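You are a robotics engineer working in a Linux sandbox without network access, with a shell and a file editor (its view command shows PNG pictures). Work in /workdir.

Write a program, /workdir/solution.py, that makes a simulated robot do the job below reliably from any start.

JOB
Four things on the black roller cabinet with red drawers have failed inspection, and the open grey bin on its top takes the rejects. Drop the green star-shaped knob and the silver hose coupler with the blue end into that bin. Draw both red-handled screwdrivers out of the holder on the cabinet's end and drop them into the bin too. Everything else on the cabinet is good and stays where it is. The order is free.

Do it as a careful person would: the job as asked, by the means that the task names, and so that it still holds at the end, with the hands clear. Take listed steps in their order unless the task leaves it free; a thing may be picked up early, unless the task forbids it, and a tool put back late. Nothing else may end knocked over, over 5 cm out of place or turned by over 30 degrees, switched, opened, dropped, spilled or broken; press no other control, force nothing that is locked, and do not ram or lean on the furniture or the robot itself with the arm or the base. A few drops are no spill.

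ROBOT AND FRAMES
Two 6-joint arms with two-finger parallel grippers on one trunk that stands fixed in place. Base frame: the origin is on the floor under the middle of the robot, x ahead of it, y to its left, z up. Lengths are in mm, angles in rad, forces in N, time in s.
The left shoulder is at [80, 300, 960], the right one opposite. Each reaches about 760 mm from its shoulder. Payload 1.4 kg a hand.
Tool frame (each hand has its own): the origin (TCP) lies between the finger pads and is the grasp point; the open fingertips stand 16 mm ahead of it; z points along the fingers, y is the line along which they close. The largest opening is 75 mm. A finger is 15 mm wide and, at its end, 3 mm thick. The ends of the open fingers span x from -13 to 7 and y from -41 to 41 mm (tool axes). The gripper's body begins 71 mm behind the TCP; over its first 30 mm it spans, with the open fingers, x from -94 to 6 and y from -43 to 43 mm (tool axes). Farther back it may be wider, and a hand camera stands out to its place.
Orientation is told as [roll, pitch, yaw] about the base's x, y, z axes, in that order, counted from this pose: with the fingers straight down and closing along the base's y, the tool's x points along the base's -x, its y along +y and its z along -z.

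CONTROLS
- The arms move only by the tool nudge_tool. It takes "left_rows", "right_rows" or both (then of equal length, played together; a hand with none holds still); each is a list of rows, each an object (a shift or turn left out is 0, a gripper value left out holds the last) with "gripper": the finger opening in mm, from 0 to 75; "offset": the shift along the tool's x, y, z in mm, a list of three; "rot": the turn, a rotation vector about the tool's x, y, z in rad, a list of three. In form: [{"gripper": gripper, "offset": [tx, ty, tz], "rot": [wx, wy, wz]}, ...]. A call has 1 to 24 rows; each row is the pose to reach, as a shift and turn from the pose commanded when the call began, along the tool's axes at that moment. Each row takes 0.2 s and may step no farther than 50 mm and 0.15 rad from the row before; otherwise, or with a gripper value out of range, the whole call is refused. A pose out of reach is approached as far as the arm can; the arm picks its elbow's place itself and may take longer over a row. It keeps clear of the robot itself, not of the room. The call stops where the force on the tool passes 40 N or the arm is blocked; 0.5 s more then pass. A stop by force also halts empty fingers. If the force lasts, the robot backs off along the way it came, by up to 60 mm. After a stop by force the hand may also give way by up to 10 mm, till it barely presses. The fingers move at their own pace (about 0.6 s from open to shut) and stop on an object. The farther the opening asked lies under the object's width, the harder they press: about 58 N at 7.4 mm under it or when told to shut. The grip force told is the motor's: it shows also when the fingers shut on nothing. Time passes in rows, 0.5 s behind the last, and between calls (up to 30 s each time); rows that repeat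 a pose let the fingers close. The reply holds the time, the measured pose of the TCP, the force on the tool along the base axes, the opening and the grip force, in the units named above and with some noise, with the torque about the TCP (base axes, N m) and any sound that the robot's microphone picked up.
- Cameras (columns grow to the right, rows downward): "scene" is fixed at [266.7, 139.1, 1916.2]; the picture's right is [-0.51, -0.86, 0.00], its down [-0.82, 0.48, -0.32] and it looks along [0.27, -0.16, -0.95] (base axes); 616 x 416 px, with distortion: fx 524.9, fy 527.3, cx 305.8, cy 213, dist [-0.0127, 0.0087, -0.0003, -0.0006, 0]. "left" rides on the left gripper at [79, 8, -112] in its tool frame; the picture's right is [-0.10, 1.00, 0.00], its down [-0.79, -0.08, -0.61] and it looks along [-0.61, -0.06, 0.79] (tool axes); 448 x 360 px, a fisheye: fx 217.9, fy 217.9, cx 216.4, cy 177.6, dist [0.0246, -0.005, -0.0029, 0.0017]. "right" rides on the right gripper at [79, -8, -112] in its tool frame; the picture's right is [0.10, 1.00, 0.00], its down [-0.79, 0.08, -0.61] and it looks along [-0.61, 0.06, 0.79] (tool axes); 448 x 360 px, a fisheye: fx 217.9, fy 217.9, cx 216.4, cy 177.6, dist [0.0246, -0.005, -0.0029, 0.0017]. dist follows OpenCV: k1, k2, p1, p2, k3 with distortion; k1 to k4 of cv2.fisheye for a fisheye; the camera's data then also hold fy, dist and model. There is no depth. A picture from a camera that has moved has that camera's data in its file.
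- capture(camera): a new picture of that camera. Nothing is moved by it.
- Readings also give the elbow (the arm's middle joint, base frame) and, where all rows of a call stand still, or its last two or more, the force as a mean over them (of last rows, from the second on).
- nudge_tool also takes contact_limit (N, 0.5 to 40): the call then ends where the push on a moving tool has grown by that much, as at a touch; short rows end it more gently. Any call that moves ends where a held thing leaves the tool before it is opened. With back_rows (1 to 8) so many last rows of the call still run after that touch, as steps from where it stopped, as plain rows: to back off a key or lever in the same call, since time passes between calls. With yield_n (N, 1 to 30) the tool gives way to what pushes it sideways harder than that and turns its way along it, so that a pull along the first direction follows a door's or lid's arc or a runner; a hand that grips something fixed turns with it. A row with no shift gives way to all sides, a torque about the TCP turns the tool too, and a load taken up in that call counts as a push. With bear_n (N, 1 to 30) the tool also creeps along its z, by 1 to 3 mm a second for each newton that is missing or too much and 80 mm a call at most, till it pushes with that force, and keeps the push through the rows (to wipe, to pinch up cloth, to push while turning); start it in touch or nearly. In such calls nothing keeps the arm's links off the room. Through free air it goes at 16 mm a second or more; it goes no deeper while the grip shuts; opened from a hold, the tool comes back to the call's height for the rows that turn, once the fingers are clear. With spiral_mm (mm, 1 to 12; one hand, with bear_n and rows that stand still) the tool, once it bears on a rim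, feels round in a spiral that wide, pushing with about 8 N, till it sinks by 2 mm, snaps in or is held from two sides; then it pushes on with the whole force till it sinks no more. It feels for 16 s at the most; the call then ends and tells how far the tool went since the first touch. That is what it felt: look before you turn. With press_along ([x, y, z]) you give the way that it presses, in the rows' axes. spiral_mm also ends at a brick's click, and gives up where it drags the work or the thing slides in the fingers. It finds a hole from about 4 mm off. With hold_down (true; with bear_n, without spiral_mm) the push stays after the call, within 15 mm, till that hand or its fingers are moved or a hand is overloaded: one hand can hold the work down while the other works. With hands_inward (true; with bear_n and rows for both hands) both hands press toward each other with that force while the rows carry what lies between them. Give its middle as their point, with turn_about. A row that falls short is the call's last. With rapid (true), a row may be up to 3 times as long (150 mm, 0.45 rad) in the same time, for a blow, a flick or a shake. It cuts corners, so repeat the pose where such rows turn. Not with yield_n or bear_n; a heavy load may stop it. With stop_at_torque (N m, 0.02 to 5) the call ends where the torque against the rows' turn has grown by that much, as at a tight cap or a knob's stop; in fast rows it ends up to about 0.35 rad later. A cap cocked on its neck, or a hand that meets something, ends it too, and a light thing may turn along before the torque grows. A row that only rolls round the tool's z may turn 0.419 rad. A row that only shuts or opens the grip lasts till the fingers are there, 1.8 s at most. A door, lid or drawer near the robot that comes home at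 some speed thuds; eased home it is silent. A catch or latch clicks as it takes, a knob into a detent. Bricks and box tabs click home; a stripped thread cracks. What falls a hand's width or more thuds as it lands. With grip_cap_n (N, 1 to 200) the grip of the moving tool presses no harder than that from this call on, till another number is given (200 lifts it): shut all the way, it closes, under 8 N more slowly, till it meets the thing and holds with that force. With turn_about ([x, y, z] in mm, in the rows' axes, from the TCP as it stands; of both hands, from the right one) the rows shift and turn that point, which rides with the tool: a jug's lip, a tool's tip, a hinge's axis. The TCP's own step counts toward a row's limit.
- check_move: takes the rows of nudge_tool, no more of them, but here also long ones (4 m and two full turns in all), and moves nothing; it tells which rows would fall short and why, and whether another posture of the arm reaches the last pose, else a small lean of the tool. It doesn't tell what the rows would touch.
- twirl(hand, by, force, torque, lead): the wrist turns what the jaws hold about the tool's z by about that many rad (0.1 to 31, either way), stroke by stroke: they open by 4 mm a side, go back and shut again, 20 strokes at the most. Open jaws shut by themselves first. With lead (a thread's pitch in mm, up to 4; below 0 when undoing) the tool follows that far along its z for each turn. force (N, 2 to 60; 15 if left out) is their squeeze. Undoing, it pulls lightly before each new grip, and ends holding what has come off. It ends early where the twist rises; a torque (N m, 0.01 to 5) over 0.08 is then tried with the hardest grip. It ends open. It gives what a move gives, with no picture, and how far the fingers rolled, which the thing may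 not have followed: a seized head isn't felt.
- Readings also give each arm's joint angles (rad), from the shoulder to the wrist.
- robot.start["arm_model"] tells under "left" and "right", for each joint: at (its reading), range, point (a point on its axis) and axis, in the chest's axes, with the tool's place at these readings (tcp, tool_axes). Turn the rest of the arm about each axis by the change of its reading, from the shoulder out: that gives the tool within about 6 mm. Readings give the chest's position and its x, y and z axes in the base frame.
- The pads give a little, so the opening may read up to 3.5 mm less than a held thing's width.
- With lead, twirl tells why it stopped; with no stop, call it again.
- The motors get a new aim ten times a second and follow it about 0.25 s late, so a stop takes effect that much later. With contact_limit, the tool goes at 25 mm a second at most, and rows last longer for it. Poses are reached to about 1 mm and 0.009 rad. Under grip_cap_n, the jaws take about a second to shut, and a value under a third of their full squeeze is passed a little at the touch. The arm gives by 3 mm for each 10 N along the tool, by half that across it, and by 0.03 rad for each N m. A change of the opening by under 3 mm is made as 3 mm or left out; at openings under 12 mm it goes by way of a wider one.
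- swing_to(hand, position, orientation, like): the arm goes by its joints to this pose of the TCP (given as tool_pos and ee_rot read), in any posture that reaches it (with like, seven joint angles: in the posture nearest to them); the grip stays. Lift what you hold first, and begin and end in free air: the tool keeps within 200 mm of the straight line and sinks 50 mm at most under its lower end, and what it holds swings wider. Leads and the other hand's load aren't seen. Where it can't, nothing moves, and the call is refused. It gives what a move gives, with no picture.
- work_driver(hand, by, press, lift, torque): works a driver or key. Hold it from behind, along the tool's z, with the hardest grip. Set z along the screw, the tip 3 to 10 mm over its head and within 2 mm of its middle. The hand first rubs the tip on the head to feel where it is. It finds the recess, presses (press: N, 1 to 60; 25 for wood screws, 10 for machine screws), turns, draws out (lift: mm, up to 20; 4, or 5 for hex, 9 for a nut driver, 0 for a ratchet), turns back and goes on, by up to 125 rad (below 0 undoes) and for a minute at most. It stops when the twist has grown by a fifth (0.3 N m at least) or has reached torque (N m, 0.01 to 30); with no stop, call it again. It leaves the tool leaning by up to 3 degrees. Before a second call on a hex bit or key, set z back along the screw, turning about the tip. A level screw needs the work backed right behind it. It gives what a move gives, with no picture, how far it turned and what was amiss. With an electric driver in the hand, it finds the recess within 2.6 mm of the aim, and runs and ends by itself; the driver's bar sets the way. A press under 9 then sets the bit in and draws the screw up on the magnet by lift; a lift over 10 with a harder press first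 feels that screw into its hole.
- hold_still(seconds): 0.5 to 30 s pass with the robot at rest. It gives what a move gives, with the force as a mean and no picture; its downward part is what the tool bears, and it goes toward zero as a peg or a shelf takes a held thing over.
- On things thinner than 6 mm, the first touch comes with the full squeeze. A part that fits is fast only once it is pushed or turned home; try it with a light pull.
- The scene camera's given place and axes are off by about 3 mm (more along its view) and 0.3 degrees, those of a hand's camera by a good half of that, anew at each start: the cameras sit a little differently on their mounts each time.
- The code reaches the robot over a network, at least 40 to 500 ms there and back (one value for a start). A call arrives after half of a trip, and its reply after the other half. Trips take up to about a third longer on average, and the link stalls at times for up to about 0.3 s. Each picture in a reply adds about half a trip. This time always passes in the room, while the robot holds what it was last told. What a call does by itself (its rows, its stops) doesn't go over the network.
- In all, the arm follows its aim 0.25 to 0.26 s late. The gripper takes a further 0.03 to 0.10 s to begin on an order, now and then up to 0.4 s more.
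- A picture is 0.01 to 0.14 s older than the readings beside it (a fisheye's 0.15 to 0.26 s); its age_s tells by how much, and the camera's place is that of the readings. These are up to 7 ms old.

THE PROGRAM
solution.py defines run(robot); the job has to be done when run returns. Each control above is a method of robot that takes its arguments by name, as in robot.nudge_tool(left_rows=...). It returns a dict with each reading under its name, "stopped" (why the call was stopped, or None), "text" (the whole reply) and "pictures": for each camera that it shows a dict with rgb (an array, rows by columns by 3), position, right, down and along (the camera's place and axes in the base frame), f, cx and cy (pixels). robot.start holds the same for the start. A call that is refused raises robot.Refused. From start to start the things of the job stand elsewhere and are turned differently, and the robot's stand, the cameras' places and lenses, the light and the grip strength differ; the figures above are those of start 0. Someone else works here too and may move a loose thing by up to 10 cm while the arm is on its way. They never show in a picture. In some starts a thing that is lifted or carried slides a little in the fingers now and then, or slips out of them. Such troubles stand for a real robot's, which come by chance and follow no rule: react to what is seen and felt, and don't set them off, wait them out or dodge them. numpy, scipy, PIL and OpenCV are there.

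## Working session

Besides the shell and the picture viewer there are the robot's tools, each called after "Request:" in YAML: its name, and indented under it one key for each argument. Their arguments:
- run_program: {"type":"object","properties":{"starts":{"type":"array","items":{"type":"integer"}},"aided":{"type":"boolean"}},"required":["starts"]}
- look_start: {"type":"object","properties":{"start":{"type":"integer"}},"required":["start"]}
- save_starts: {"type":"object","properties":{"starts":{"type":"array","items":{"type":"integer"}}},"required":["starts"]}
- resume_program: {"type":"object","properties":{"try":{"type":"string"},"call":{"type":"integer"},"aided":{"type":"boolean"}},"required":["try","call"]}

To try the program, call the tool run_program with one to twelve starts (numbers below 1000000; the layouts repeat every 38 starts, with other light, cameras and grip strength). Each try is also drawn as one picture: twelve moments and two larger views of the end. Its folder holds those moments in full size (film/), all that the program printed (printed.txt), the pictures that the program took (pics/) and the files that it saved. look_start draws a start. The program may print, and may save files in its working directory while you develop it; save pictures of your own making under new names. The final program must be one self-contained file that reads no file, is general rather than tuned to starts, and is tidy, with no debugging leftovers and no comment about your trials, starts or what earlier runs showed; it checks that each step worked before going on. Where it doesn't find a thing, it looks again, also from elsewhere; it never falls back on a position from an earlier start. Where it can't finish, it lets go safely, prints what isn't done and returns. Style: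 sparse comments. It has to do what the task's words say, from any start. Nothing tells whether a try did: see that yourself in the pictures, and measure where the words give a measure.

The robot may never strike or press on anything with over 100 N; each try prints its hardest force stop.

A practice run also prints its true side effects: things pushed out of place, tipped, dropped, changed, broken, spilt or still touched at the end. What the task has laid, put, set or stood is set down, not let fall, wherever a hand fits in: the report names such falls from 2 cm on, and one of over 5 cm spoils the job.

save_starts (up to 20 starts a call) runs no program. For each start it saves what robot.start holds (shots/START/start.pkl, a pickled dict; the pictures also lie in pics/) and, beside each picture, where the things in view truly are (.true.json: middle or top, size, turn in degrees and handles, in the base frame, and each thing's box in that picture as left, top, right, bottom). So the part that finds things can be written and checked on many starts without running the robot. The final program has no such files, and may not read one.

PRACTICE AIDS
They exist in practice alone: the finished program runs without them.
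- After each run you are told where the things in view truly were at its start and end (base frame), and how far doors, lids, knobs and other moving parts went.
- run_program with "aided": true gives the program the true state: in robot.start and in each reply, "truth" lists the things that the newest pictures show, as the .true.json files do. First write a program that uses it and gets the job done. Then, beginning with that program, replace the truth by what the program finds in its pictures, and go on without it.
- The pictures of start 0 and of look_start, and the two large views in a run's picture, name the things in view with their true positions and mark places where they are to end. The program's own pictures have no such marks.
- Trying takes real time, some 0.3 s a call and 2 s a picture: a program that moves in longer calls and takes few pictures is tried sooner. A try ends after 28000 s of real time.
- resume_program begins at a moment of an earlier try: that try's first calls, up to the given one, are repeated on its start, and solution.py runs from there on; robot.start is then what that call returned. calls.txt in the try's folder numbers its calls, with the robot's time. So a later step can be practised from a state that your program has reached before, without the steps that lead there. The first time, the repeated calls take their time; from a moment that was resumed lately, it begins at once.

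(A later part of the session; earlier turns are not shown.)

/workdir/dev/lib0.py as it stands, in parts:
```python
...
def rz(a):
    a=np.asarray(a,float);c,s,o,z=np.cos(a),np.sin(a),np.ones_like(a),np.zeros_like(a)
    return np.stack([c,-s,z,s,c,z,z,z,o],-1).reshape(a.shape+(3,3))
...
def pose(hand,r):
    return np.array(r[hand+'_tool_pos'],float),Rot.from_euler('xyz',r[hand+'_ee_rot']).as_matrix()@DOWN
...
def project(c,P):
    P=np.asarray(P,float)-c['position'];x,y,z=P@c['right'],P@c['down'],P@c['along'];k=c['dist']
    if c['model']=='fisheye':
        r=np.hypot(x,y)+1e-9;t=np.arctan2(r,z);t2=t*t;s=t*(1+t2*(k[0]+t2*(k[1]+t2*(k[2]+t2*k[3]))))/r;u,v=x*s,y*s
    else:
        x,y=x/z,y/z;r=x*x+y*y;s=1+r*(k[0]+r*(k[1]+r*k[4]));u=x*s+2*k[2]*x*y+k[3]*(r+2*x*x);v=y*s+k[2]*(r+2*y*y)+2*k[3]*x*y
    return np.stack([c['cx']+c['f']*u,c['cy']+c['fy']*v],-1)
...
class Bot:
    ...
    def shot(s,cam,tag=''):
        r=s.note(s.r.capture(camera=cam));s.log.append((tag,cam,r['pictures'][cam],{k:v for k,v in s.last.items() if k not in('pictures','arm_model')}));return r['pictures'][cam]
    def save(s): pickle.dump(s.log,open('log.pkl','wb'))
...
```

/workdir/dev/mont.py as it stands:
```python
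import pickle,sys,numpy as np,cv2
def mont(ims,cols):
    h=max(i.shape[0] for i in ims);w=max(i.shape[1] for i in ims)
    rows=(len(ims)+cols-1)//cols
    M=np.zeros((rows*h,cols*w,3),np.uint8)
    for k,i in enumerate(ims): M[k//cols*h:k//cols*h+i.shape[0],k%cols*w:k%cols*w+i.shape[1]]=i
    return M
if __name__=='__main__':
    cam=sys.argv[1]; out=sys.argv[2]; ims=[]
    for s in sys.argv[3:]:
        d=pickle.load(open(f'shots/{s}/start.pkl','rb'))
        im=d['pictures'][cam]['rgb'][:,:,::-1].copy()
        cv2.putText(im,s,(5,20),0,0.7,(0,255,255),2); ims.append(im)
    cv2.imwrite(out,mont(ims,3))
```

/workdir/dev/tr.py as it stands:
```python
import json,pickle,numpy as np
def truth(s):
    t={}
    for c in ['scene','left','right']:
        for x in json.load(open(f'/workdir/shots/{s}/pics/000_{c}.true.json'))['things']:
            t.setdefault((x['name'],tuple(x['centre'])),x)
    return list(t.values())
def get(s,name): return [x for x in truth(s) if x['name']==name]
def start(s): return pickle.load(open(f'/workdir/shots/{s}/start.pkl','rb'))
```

Request:
run_program:
  starts: [0]

```text
start 0: the program ran to its end; ended at 67 s after 44 calls; force stops 0; side effects: none; picture: runs/004_start0/film.png
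truly, at the start (base frame, mm): quick coupler middle [461.0, 11.0, 932.0], turned -16.0 degrees; order bin middle [641.0, -50.0, 950.0], turned -43.0 degrees; star knob middle [535.0, 72.0, 910.0], turned -99.0 degrees; screwdriver middle [565.0, 210.0, 910.0], turned 153.0 degrees; screwdriver middle [590.0, 235.0, 910.0], turned 153.0 degrees; impact socket middle [516.0, -71.0, 813.0], turned 45.0 degrees; impact socket middle [481.0, -35.0, 813.0], turned 45.0 degrees; top cabinet drawer middle [709.0, -203.0, 810.0], slid to 0.0 (shut 0.0, open 360.0); bearing flange middle [742.0, -269.0, 930.0], turned 45.0 degrees; fifth cabinet drawer middle [710.0, -202.0, 730.0], slid to 0.0 (shut 0.0, open 360.0); fourth cabinet drawer middle [710.0, -202.0, 650.0], slid to 0.0 (shut 0.0, open 360.0); shop rag middle [793.0, -191.0, 912.0], its own corners [[877.0, -219.0, 901.0], [821.0, -136.0, 901.0], [710.0, -220.0, 936.0], [799.0, -143.0, 906.0]], 44% lying open; push rod middle [825.0, -331.0, 904.0], turned 60.0 degrees
truly, at the end (base frame, mm): quick coupler middle [461.0, 11.0, 932.0], turned -16.0 degrees; order bin middle [641.0, -50.0, 950.0], turned -43.0 degrees; star knob middle [535.0, 72.0, 910.0], turned -99.0 degrees; screwdriver middle [565.0, 210.0, 910.0], turned 153.0 degrees; screwdriver middle [590.0, 235.0, 910.0], turned 153.0 degrees
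truly, parts that move: top cabinet drawer slides from 0 (shut) to 360 (open) mm: 0 at the start, 0 to 0 on the way, 0 at the end; fifth cabinet drawer slides from 0 (shut) to 360 (open) mm: 0 at the start, 0 to 0 on the way, 0 at the end; fourth cabinet drawer slides from 0 (shut) to 360 (open) mm: 0 at the start, 0 to 0 on the way, 0 at the end
left 17.1 meas-cmd [-3.   1.8 -3.8] [-0.002  0.009 -0.003] F [-2.1, 2.9, -3.1]
move 1 left 18.2 meas-cmd [-3.   1.8 -3.8] [-0.002  0.009 -0.003] F [-2.1, 2.6, -3.1]
move 3 left 19.6 meas-cmd [-3.   1.8 -3.8] [-0.002  0.009 -0.003] F [-2.0, 2.1, -2.6]
[ 375.65088477   18.42711222 1261.98243008] (array([ 0.61918311, -0.20851499,  2.01019481, -0.35744647, -0.70831174,
       -1.86255024]), np.float64(0.1964497607525577))
move 24 right 26.1 meas-cmd [-0.3  0.2 -1.4] [ 0.007 -0.001 -0.001] F [-0.8, 0.1, 1.9]
  hold right 28.0 meas-cmd [-0.3  0.2 -1.4] [ 0.005 -0.001 -0.002] F [0.3, -1.3, 1.3]
move 1 right 29.0 meas-cmd [-0.3  0.2 -1.4] [ 0.005 -0.001 -0.002] F [-0.2, -0.9, 2.2]
move 3 right 30.4 meas-cmd [-0.3  0.2 -1.4] [ 0.005 -0.001 -0.002] F [0.9, -0.7, 1.8]
move 14 left 34.9 meas-cmd [-2.3  3.4  5.6] [-0.012 -0.007 -0.002] F [2.6, 0.7, 2.4]
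  hold left 36.8 meas-cmd [-2.3  3.4  5.6] [-0.01  -0.007 -0.002] F [0.9, 0.6, 1.5]
move 1 left 37.8 meas-cmd [-2.3  3.4  5.6] [-0.01  -0.007 -0.002] F [0.9, 0.7, 1.6]
move 3 left 39.2 meas-cmd [-2.3  3.4  5.6] [-0.01  -0.007 -0.002] F [0.3, 1.3, 2.8]
move 1 left 41.5 meas-cmd [-1.6  3.   3.6] [-0.007 -0.008 -0.001] F [-1.6, 1.2, -0.5]
  hold left 43.4 meas-cmd [-1.6  3.   3.6] [-0.007 -0.008 -0.001] F [-1.0, 1.0, -0.3]
move 1 left 44.5 meas-cmd [-1.6  3.   3.6] [-0.007 -0.008 -0.001] F [-1.1, 0.2, -0.5]
move 3 left 45.9 meas-cmd [-1.6  3.   3.6] [-0.007 -0.008 -0.001] F [-1.3, 1.4, -0.5]
move 24 left 52.4 meas-cmd [ 3.7 -2.4 -2.2] [0.005 0.005 0.002] F [2.2, -1.1, 0.9]
move 3 left 54.0 meas-cmd [ 2.3 -0.9 -3.3] [0.009 0.004 0.005] F [1.4, -2.0, 1.8]
  hold left 55.8 meas-cmd [ 2.3 -0.9 -3.3] [0.009 0.004 0.005] F [1.8, -0.8, 1.6]
move 1 left 56.8 meas-cmd [ 2.3 -0.9 -3.3] [0.009 0.004 0.005] F [2.3, -1.0, 1.9]
move 3 left 58.2 meas-cmd [ 2.3 -0.9 -3.3] [0.009 0.004 0.005] F [2.1, -1.1, 1.7]
move 1 left 60.1 meas-cmd [-0.5 -1.  -3.4] [0.009 0.005 0.005] F [-1.6, -0.6, -2.1]
move 1 left 62.0 meas-cmd [ 0.7 -0.5 -3. ] [0.009 0.004 0.003] F [-2.3, -0.1, -2.8]
move 1 left 63.0 meas-cmd [0.1 0.9 1.6] [ 0.005 -0.005  0.005] F [-2.2, 0.4, -3.6]
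move 1 left 64.0 meas-cmd [2.5 2.  3. ] [ 0.002 -0.002  0.001] F [4.6, -1.9, 3.0]
move 1 left 65.1 meas-cmd [ 2.8  0.8 -0.6] [0.007 0.01  0.002] F [4.9, -0.3, 4.5]
move 1 left 66.1 meas-cmd [0.1 2.3 0.2] [0.003 0.002 0.002] F [-3.9, 1.4, -4.6]
left hand would fall short: row 1 (row 1: the arm is stretched; short by 208.0 mm and 0.0 rad; no clear posture reaches the last pose from here)
```

```bash
cd /workdir; head -40 runs/004_start0/printed.txt | cut -c1-200; cd dev; cat > rect.py <<'E'
import pickle,cv2
from lib0 import *
from mont import mont
L=pickle.load(open('../runs/004_start0/log.pkl','rb'))
def rect(i,ax,off=0,k=2.4):
    t,c,pic,r=L[i];p,R=pose('left',r)
    zs=np.arange(-260,40,1/k);us=np.arange(-125,125,1/k)
    P=np.zeros((len(us),len(zs),3));P[...,2]=zs[None];P[...,ax]=us[:,None];P[...,1-ax]=off
    uv=project(pic,P@R.T+p).astype(np.float32)
    im=cv2.remap(pic['rgb'][:,:,::-1],uv[...,0],uv[...,1],cv2.INTER_CUBIC)
    im=(255*(im/255.)**0.7).astype(np.uint8)
    for z in range(-250,40,25):
        x=int((z+260)*k);cv2.putText(im,str(z),(x-12,10),0,.35,(0,255,255))
        for u in range(-100,101,25):
            y=int((u+125)*k);cv2.circle(im,(x,y),1,(0,0,255),-1);cv2.putText(im,str(u),(0,y+4),0,.35,(0,255,255))
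    cv2.putText(im,f'{t} {c} ax{ax} off{off} cam{np.round(R.T@(pic["position"]-p))}',(40,590),0,.5,(0,255,0))
    return im
cv2.imwrite('../view/a.png',mont([rect(0,0,-30),rect(1,1,-44),rect(3,0,30),rect(6,1,-20)],2))
E
python3 rect.py
```

```text
move 7 left 2.2 meas-cmd [ 1.  -0.7 -0.6] [0.001 0.003 0.003] F [1.2, 0.0, 3.1]
  hold left 4.0 meas-cmd [ 1.  -0.7 -0.6] [0.001 0.003 0.003] F [1.2, -0.7, 2.3]
move 1 left 5.0 meas-cmd [ 1.  -0.7 -0.6] [0.001 0.003 0.003] F [1.8, -0.3, 1.9]
move 3 left 6.4 meas-cmd [ 1.  -0.7 -0.6] [0.001 0.003 0.003] F [1.3, -0.2, 2.2]
move 7 right 8.6 meas-cmd [-0.1 -0.1 -2.8] [-0.003  0.006 -0.003] F [1.6, 0.4, 2.8]
  hold right 10.4 meas-cmd [ 0.   0.2 -2.7] [-0.001  0.006 -0.001] F [0.2, 0.1, 1.5]
move 1 right 11.5 meas-cmd [ 0.   0.2 -2.7] [-0.001  0.006 -0.001] F [1.1, 0.6, 1.7]
move 3 right 12.9 meas-cmd [ 0.   0.2 -2.7] [-0.001  0.006 -0.001] F [0.9, -0.8, 1.7]
clock: 12.9
left_tool_pos: [381.0, 302.4, 1079.4]
left_ee_rot: [0.002, -0.782, 0.002]
left_wrist_force: [1.2, 0.4, 1.7]
left_mean force: [1.25, 0.01, 2.02]
left_ft_torque: [0.02, 0.06, -0.01]
left_opening: 75.1
left_finger_force: 0.1
left_joint angles: [-0.007, -0.307, 0.0, 1.84, 0.826, 1.569, -0.003]
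left_elbow: [0.0, 299.8, 1212.0]
right_tool_pos: [380.0, -302.7, 1077.3]
right_ee_rot: [-0.002, -0.779, 0.0]
right_wrist_force: [0.9, -0.8, 1.7]
right_mean force: [1.02, 0.05, 1.71]
right_ft_torque: [-0.04, 0.02, -0.01]
right_opening: 75.1
right_finger_force: 0.0
right_joint angles: [-0.01, -0.309, 0.0, 1.848, 0.824, 1.566, -0.007]
right_elbow: [0.0, -299.0, 1210.9]
right joints allow a turn about the tool's z of: [2.094, -2.094]
chest position: [0.1, -0.2, 959.8]
chest axes: [[1.0, 0.0, 0.0], [0.0, 1.0, 0.0], [0.0, 0.0, 1.0]]
move 8 left 15.3 meas-cmd [-3.   1.9 -3.8] [-0.002  0.008 -0.003] F [0.0, 1.6, -1.0]
  hold left 17.1 meas-cmd [-3.   1.8 -3.8] [-0.002  0.009 -0.003] F [-2.1, 2.9, -3.1]
move 1 left 18.2 meas-cmd [-3.   1.8 -3.8] [-0.002  0.009 -0.003] F [-2.1, 2.6, -3.1]
move 3 left 19.6 meas-cmd [-3.   1.8 -3.8] [-0.002  0.009 -0.003] F [-2.0, 2.1, -2.6]
[ 375.65088477   18.42711222 1261.98243008] (array([ 0.61918311, -0.20851499,  2.01019481, -0.35744647, -0.70831174,
       -1.86255024]), np.float64(0.1964497607525577))
move 24 right 26.1 meas-cmd [-0.3  0.2 -1.4] [ 0.007 -0.001 -0.001] F [-0.8, 0.1, 1.9]
  hold right 28.0 meas-cmd [-0.3  0.2 -1.4] [ 0.005 -0.001 -0.002] F [0.3, -1.3, 1.3]
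move 1 right 29.0 meas-cmd [-0.3  0.2 -1.4] [ 0.005 -0.001 -0.002] F [-0.2, -0.9, 2.2]
move 3 right 30.4 meas-cmd [-0.3  0.2 -1.4] [ 0.005 -0.001 -0.002] F [0.9, -0.7, 1.8]
```

View /workdir/view/a.png

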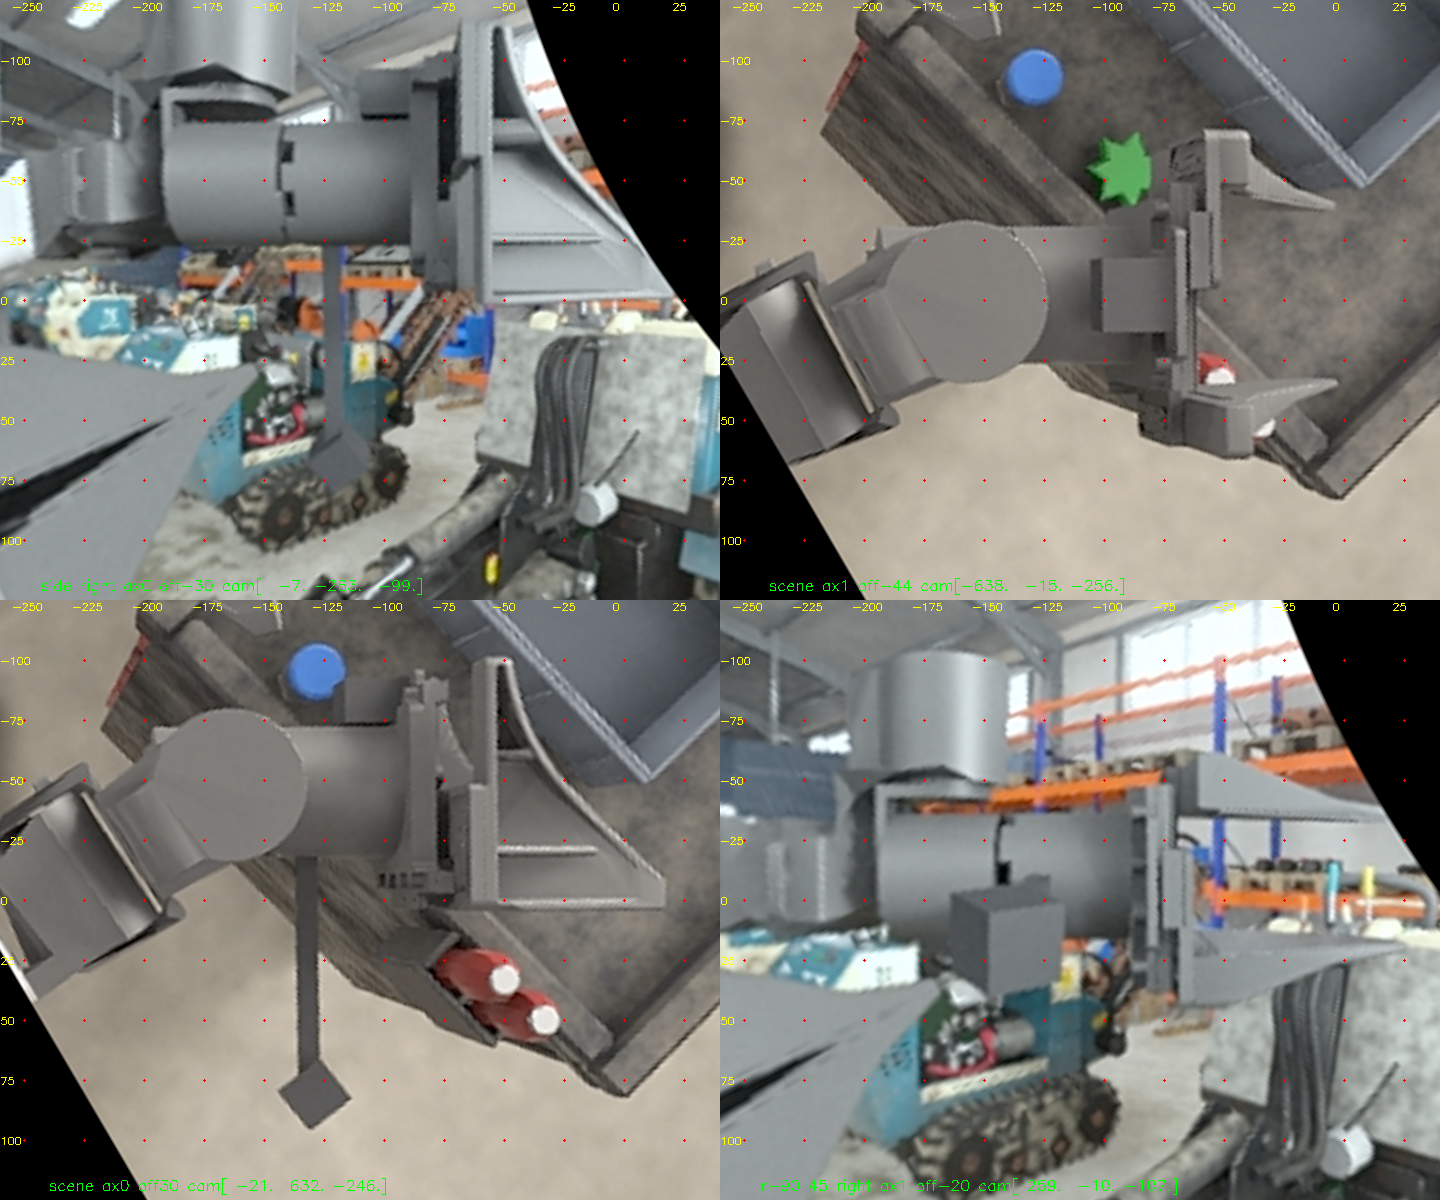

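```bash
cd /workdir/dev; cat > rect2.py <<'E'
from lib0 import *
from tr import *
from mont import mont
def cabframe(s):
    sd=np.array([x['centre'][:2] for x in get(s,'screwdriver')]);o=sd.mean(0)
    a=0 if abs(sd[0,0]-sd[1,0])<3 else -np.pi/4
    return o,a
def ortho(pic,o,a,z,ur,vr,k,step=50):
    u,v=np.meshgrid(np.arange(*ur,1/k),np.arange(vr[1],vr[0],-1/k))
    P=np.stack([u,v,0*u],-1)@rz(a).T+[o[0],o[1],z]
    uv=project(pic,P).astype(np.float32)
    im=cv2.remap(pic['rgb'][:,:,::-1],uv[...,0],uv[...,1],cv2.INTER_CUBIC);im=(255*(im/255.)**0.7).astype(np.uint8)
    for U in range(int(np.ceil(ur[0]/step))*step,ur[1],step):
        x=int((U-ur[0])*k);cv2.putText(im,str(U),(x-10,10),0,.35,(0,255,255))
        for V in range(int(np.ceil(vr[0]/step))*step,vr[1],step):
            y=int((vr[1]-V)*k);cv2.circle(im,(x,y),1,(0,0,255),-1);cv2.putText(im,str(V),(0,y+4),0,.35,(0,255,255))
    return im
if __name__=='__main__':
    acc={}
    for z in (900,930):
        A=[];W=[]
        for s in range(38):
            o,a=cabframe(s);im=ortho(start(s)['pictures']['scene'],o,a,z,(-60,860),(-410,160),1.4).astype(float)
            im[im.sum(2)==0]=np.nan;A.append(im.astype(np.float32))
        acc[z]=np.nan_to_num(np.nanmedian(A,0)).astype(np.uint8)
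    cv2.imwrite('../view/a.png',mont([acc[930]],1))
    ims=[]
    for s in (9,14,17,22,32,18):
        b=get(s,'order bin')[0];pic=start(s)['pictures']['scene']
        im=ortho(pic,b['centre'],np.radians(b['yaw']),1000,(-110,110),(-150,150),2,25)
        cv2.putText(im,f"{s} {np.round(rz(np.radians(b['yaw'])).T@(pic['position']-b['centre']))}",(40,590),0,.5,(0,255,0));ims.append(im)
    cv2.imwrite('../view/b.png',mont(ims,3))
E
python3 rect2.py 2>/dev/null
```

```text
(no output)
```

View /workdir/view/a.png

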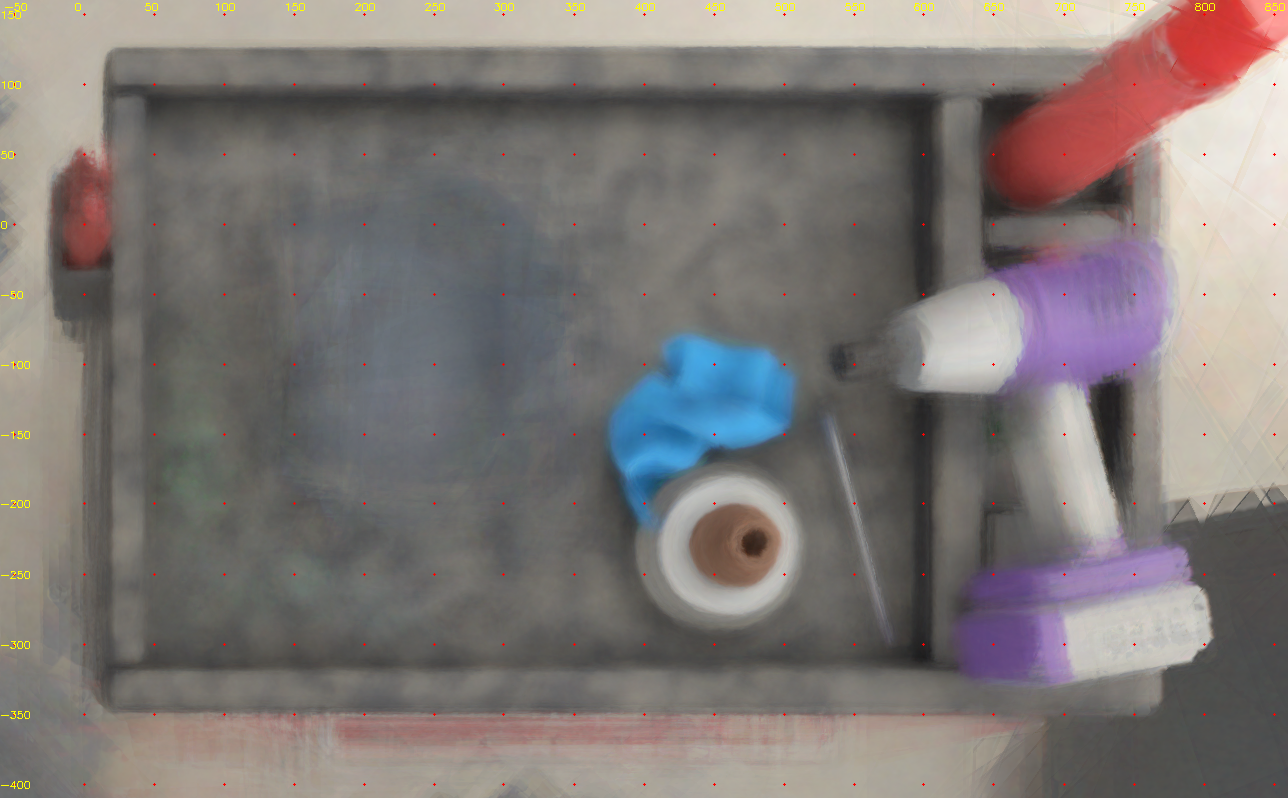

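View /workdir/view/b.png

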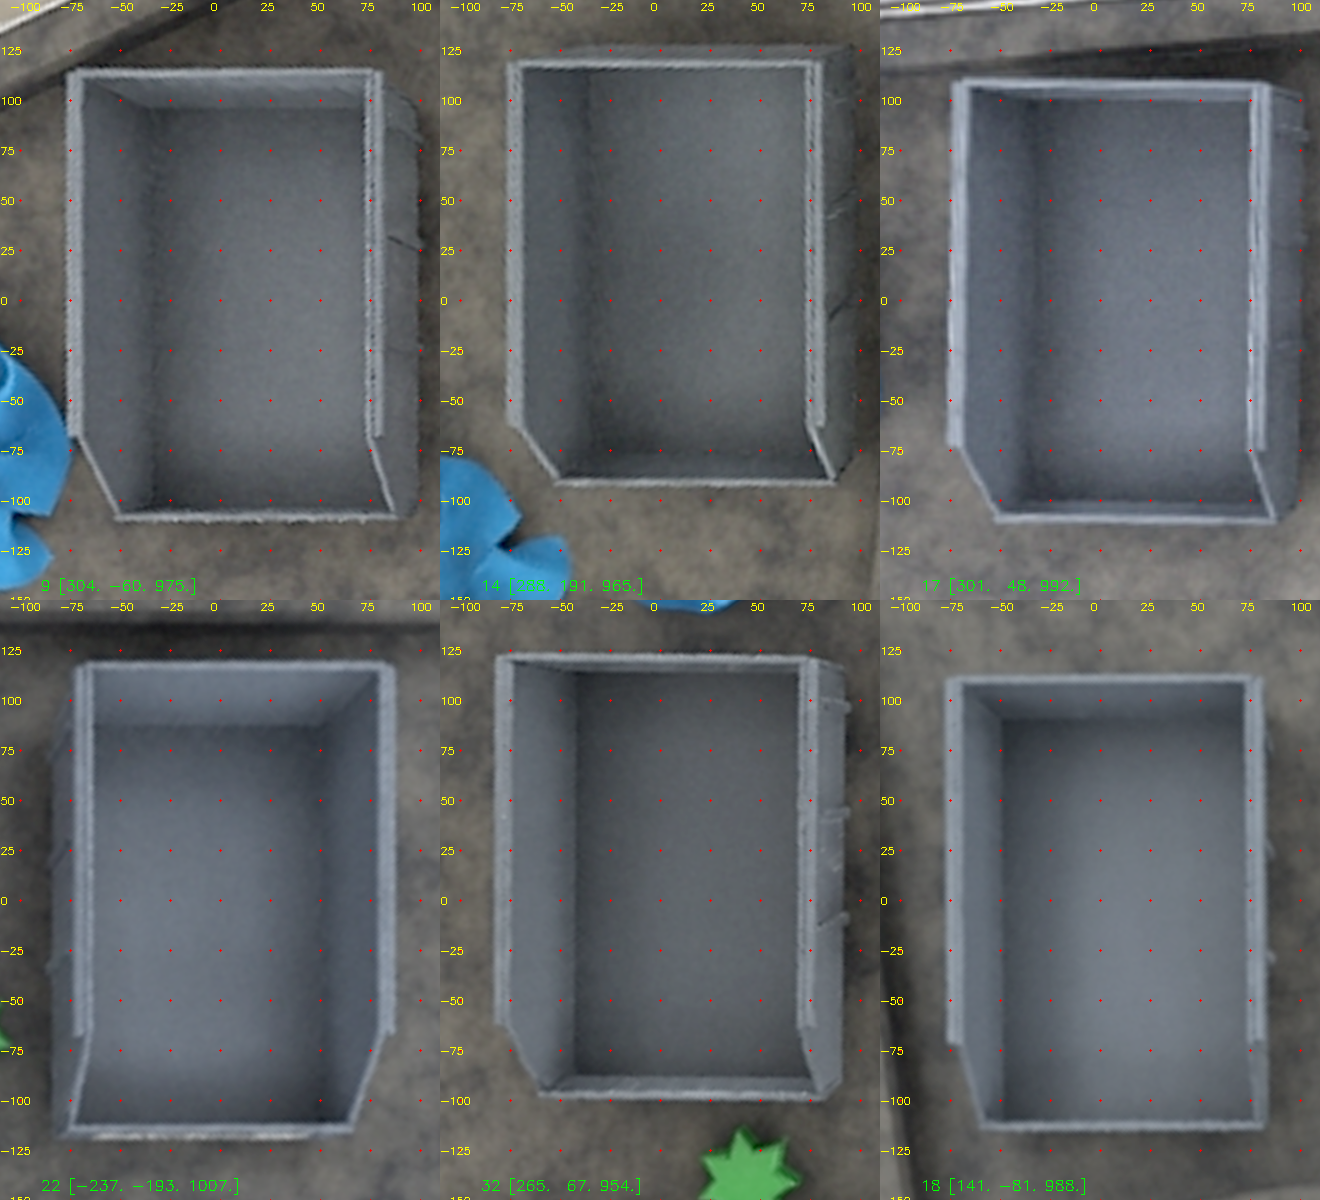

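```bash
cd /workdir/dev; cat > rect3.py <<'E'
from lib0 import *
from mont import mont
L=pickle.load(open('../runs/003_start0/log.pkl','rb'))
def side(pic,o,d=None,hr=(-70,70),zr=(820,1040),k=3,step=20):
    o=np.array(o,float)
    if d is None: v=o-pic['position'][:2];d=np.array([v[1],-v[0]])
    d=np.array(d,float);d/=np.linalg.norm(d)
    h,z=np.meshgrid(np.arange(*hr,1/k),np.arange(zr[1],zr[0],-1/k))
    P=np.stack([o[0]+h*d[0],o[1]+h*d[1],z],-1);uv=project(pic,P).astype(np.float32)
    im=cv2.remap(pic['rgb'][:,:,::-1],uv[...,0],uv[...,1],cv2.INTER_CUBIC);im=(255*(im/255.)**0.6).astype(np.uint8)
    for U in range(int(np.ceil(hr[0]/step))*step,hr[1],step):
        x=int((U-hr[0])*k);cv2.putText(im,str(U),(x-10,10),0,.35,(0,255,255))
        for V in range(int(np.ceil(zr[0]/step))*step,zr[1],step):
            y=int((zr[1]-V)*k);cv2.circle(im,(x,y),1,(0,255,0),-1);cv2.putText(im,str(V),(0,y+4),0,.35,(0,255,255))
    return im
if __name__=='__main__':
    ims=[side(L[1][2],(577.5,222.5),(1,1)),side(L[2][2],(577.5-14,222.5+14),(1,1)),side(L[2][2],(577.5+13,222.5-13),(1,1),(0,140)),side(L[6][2],(461,11),None,(-35,105),(870,1090))]
    cv2.imwrite('../view/a.png',mont(ims,4));print([L[i][2]['position'] for i in (1,2,6)])
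E
python3 rect3.py
```

```text
[array([ 399.8,  327.5, 1026.8]), array([ 505.9,  394.7, 1092. ]), array([ 428. , -229.3, 1122.4])]
```

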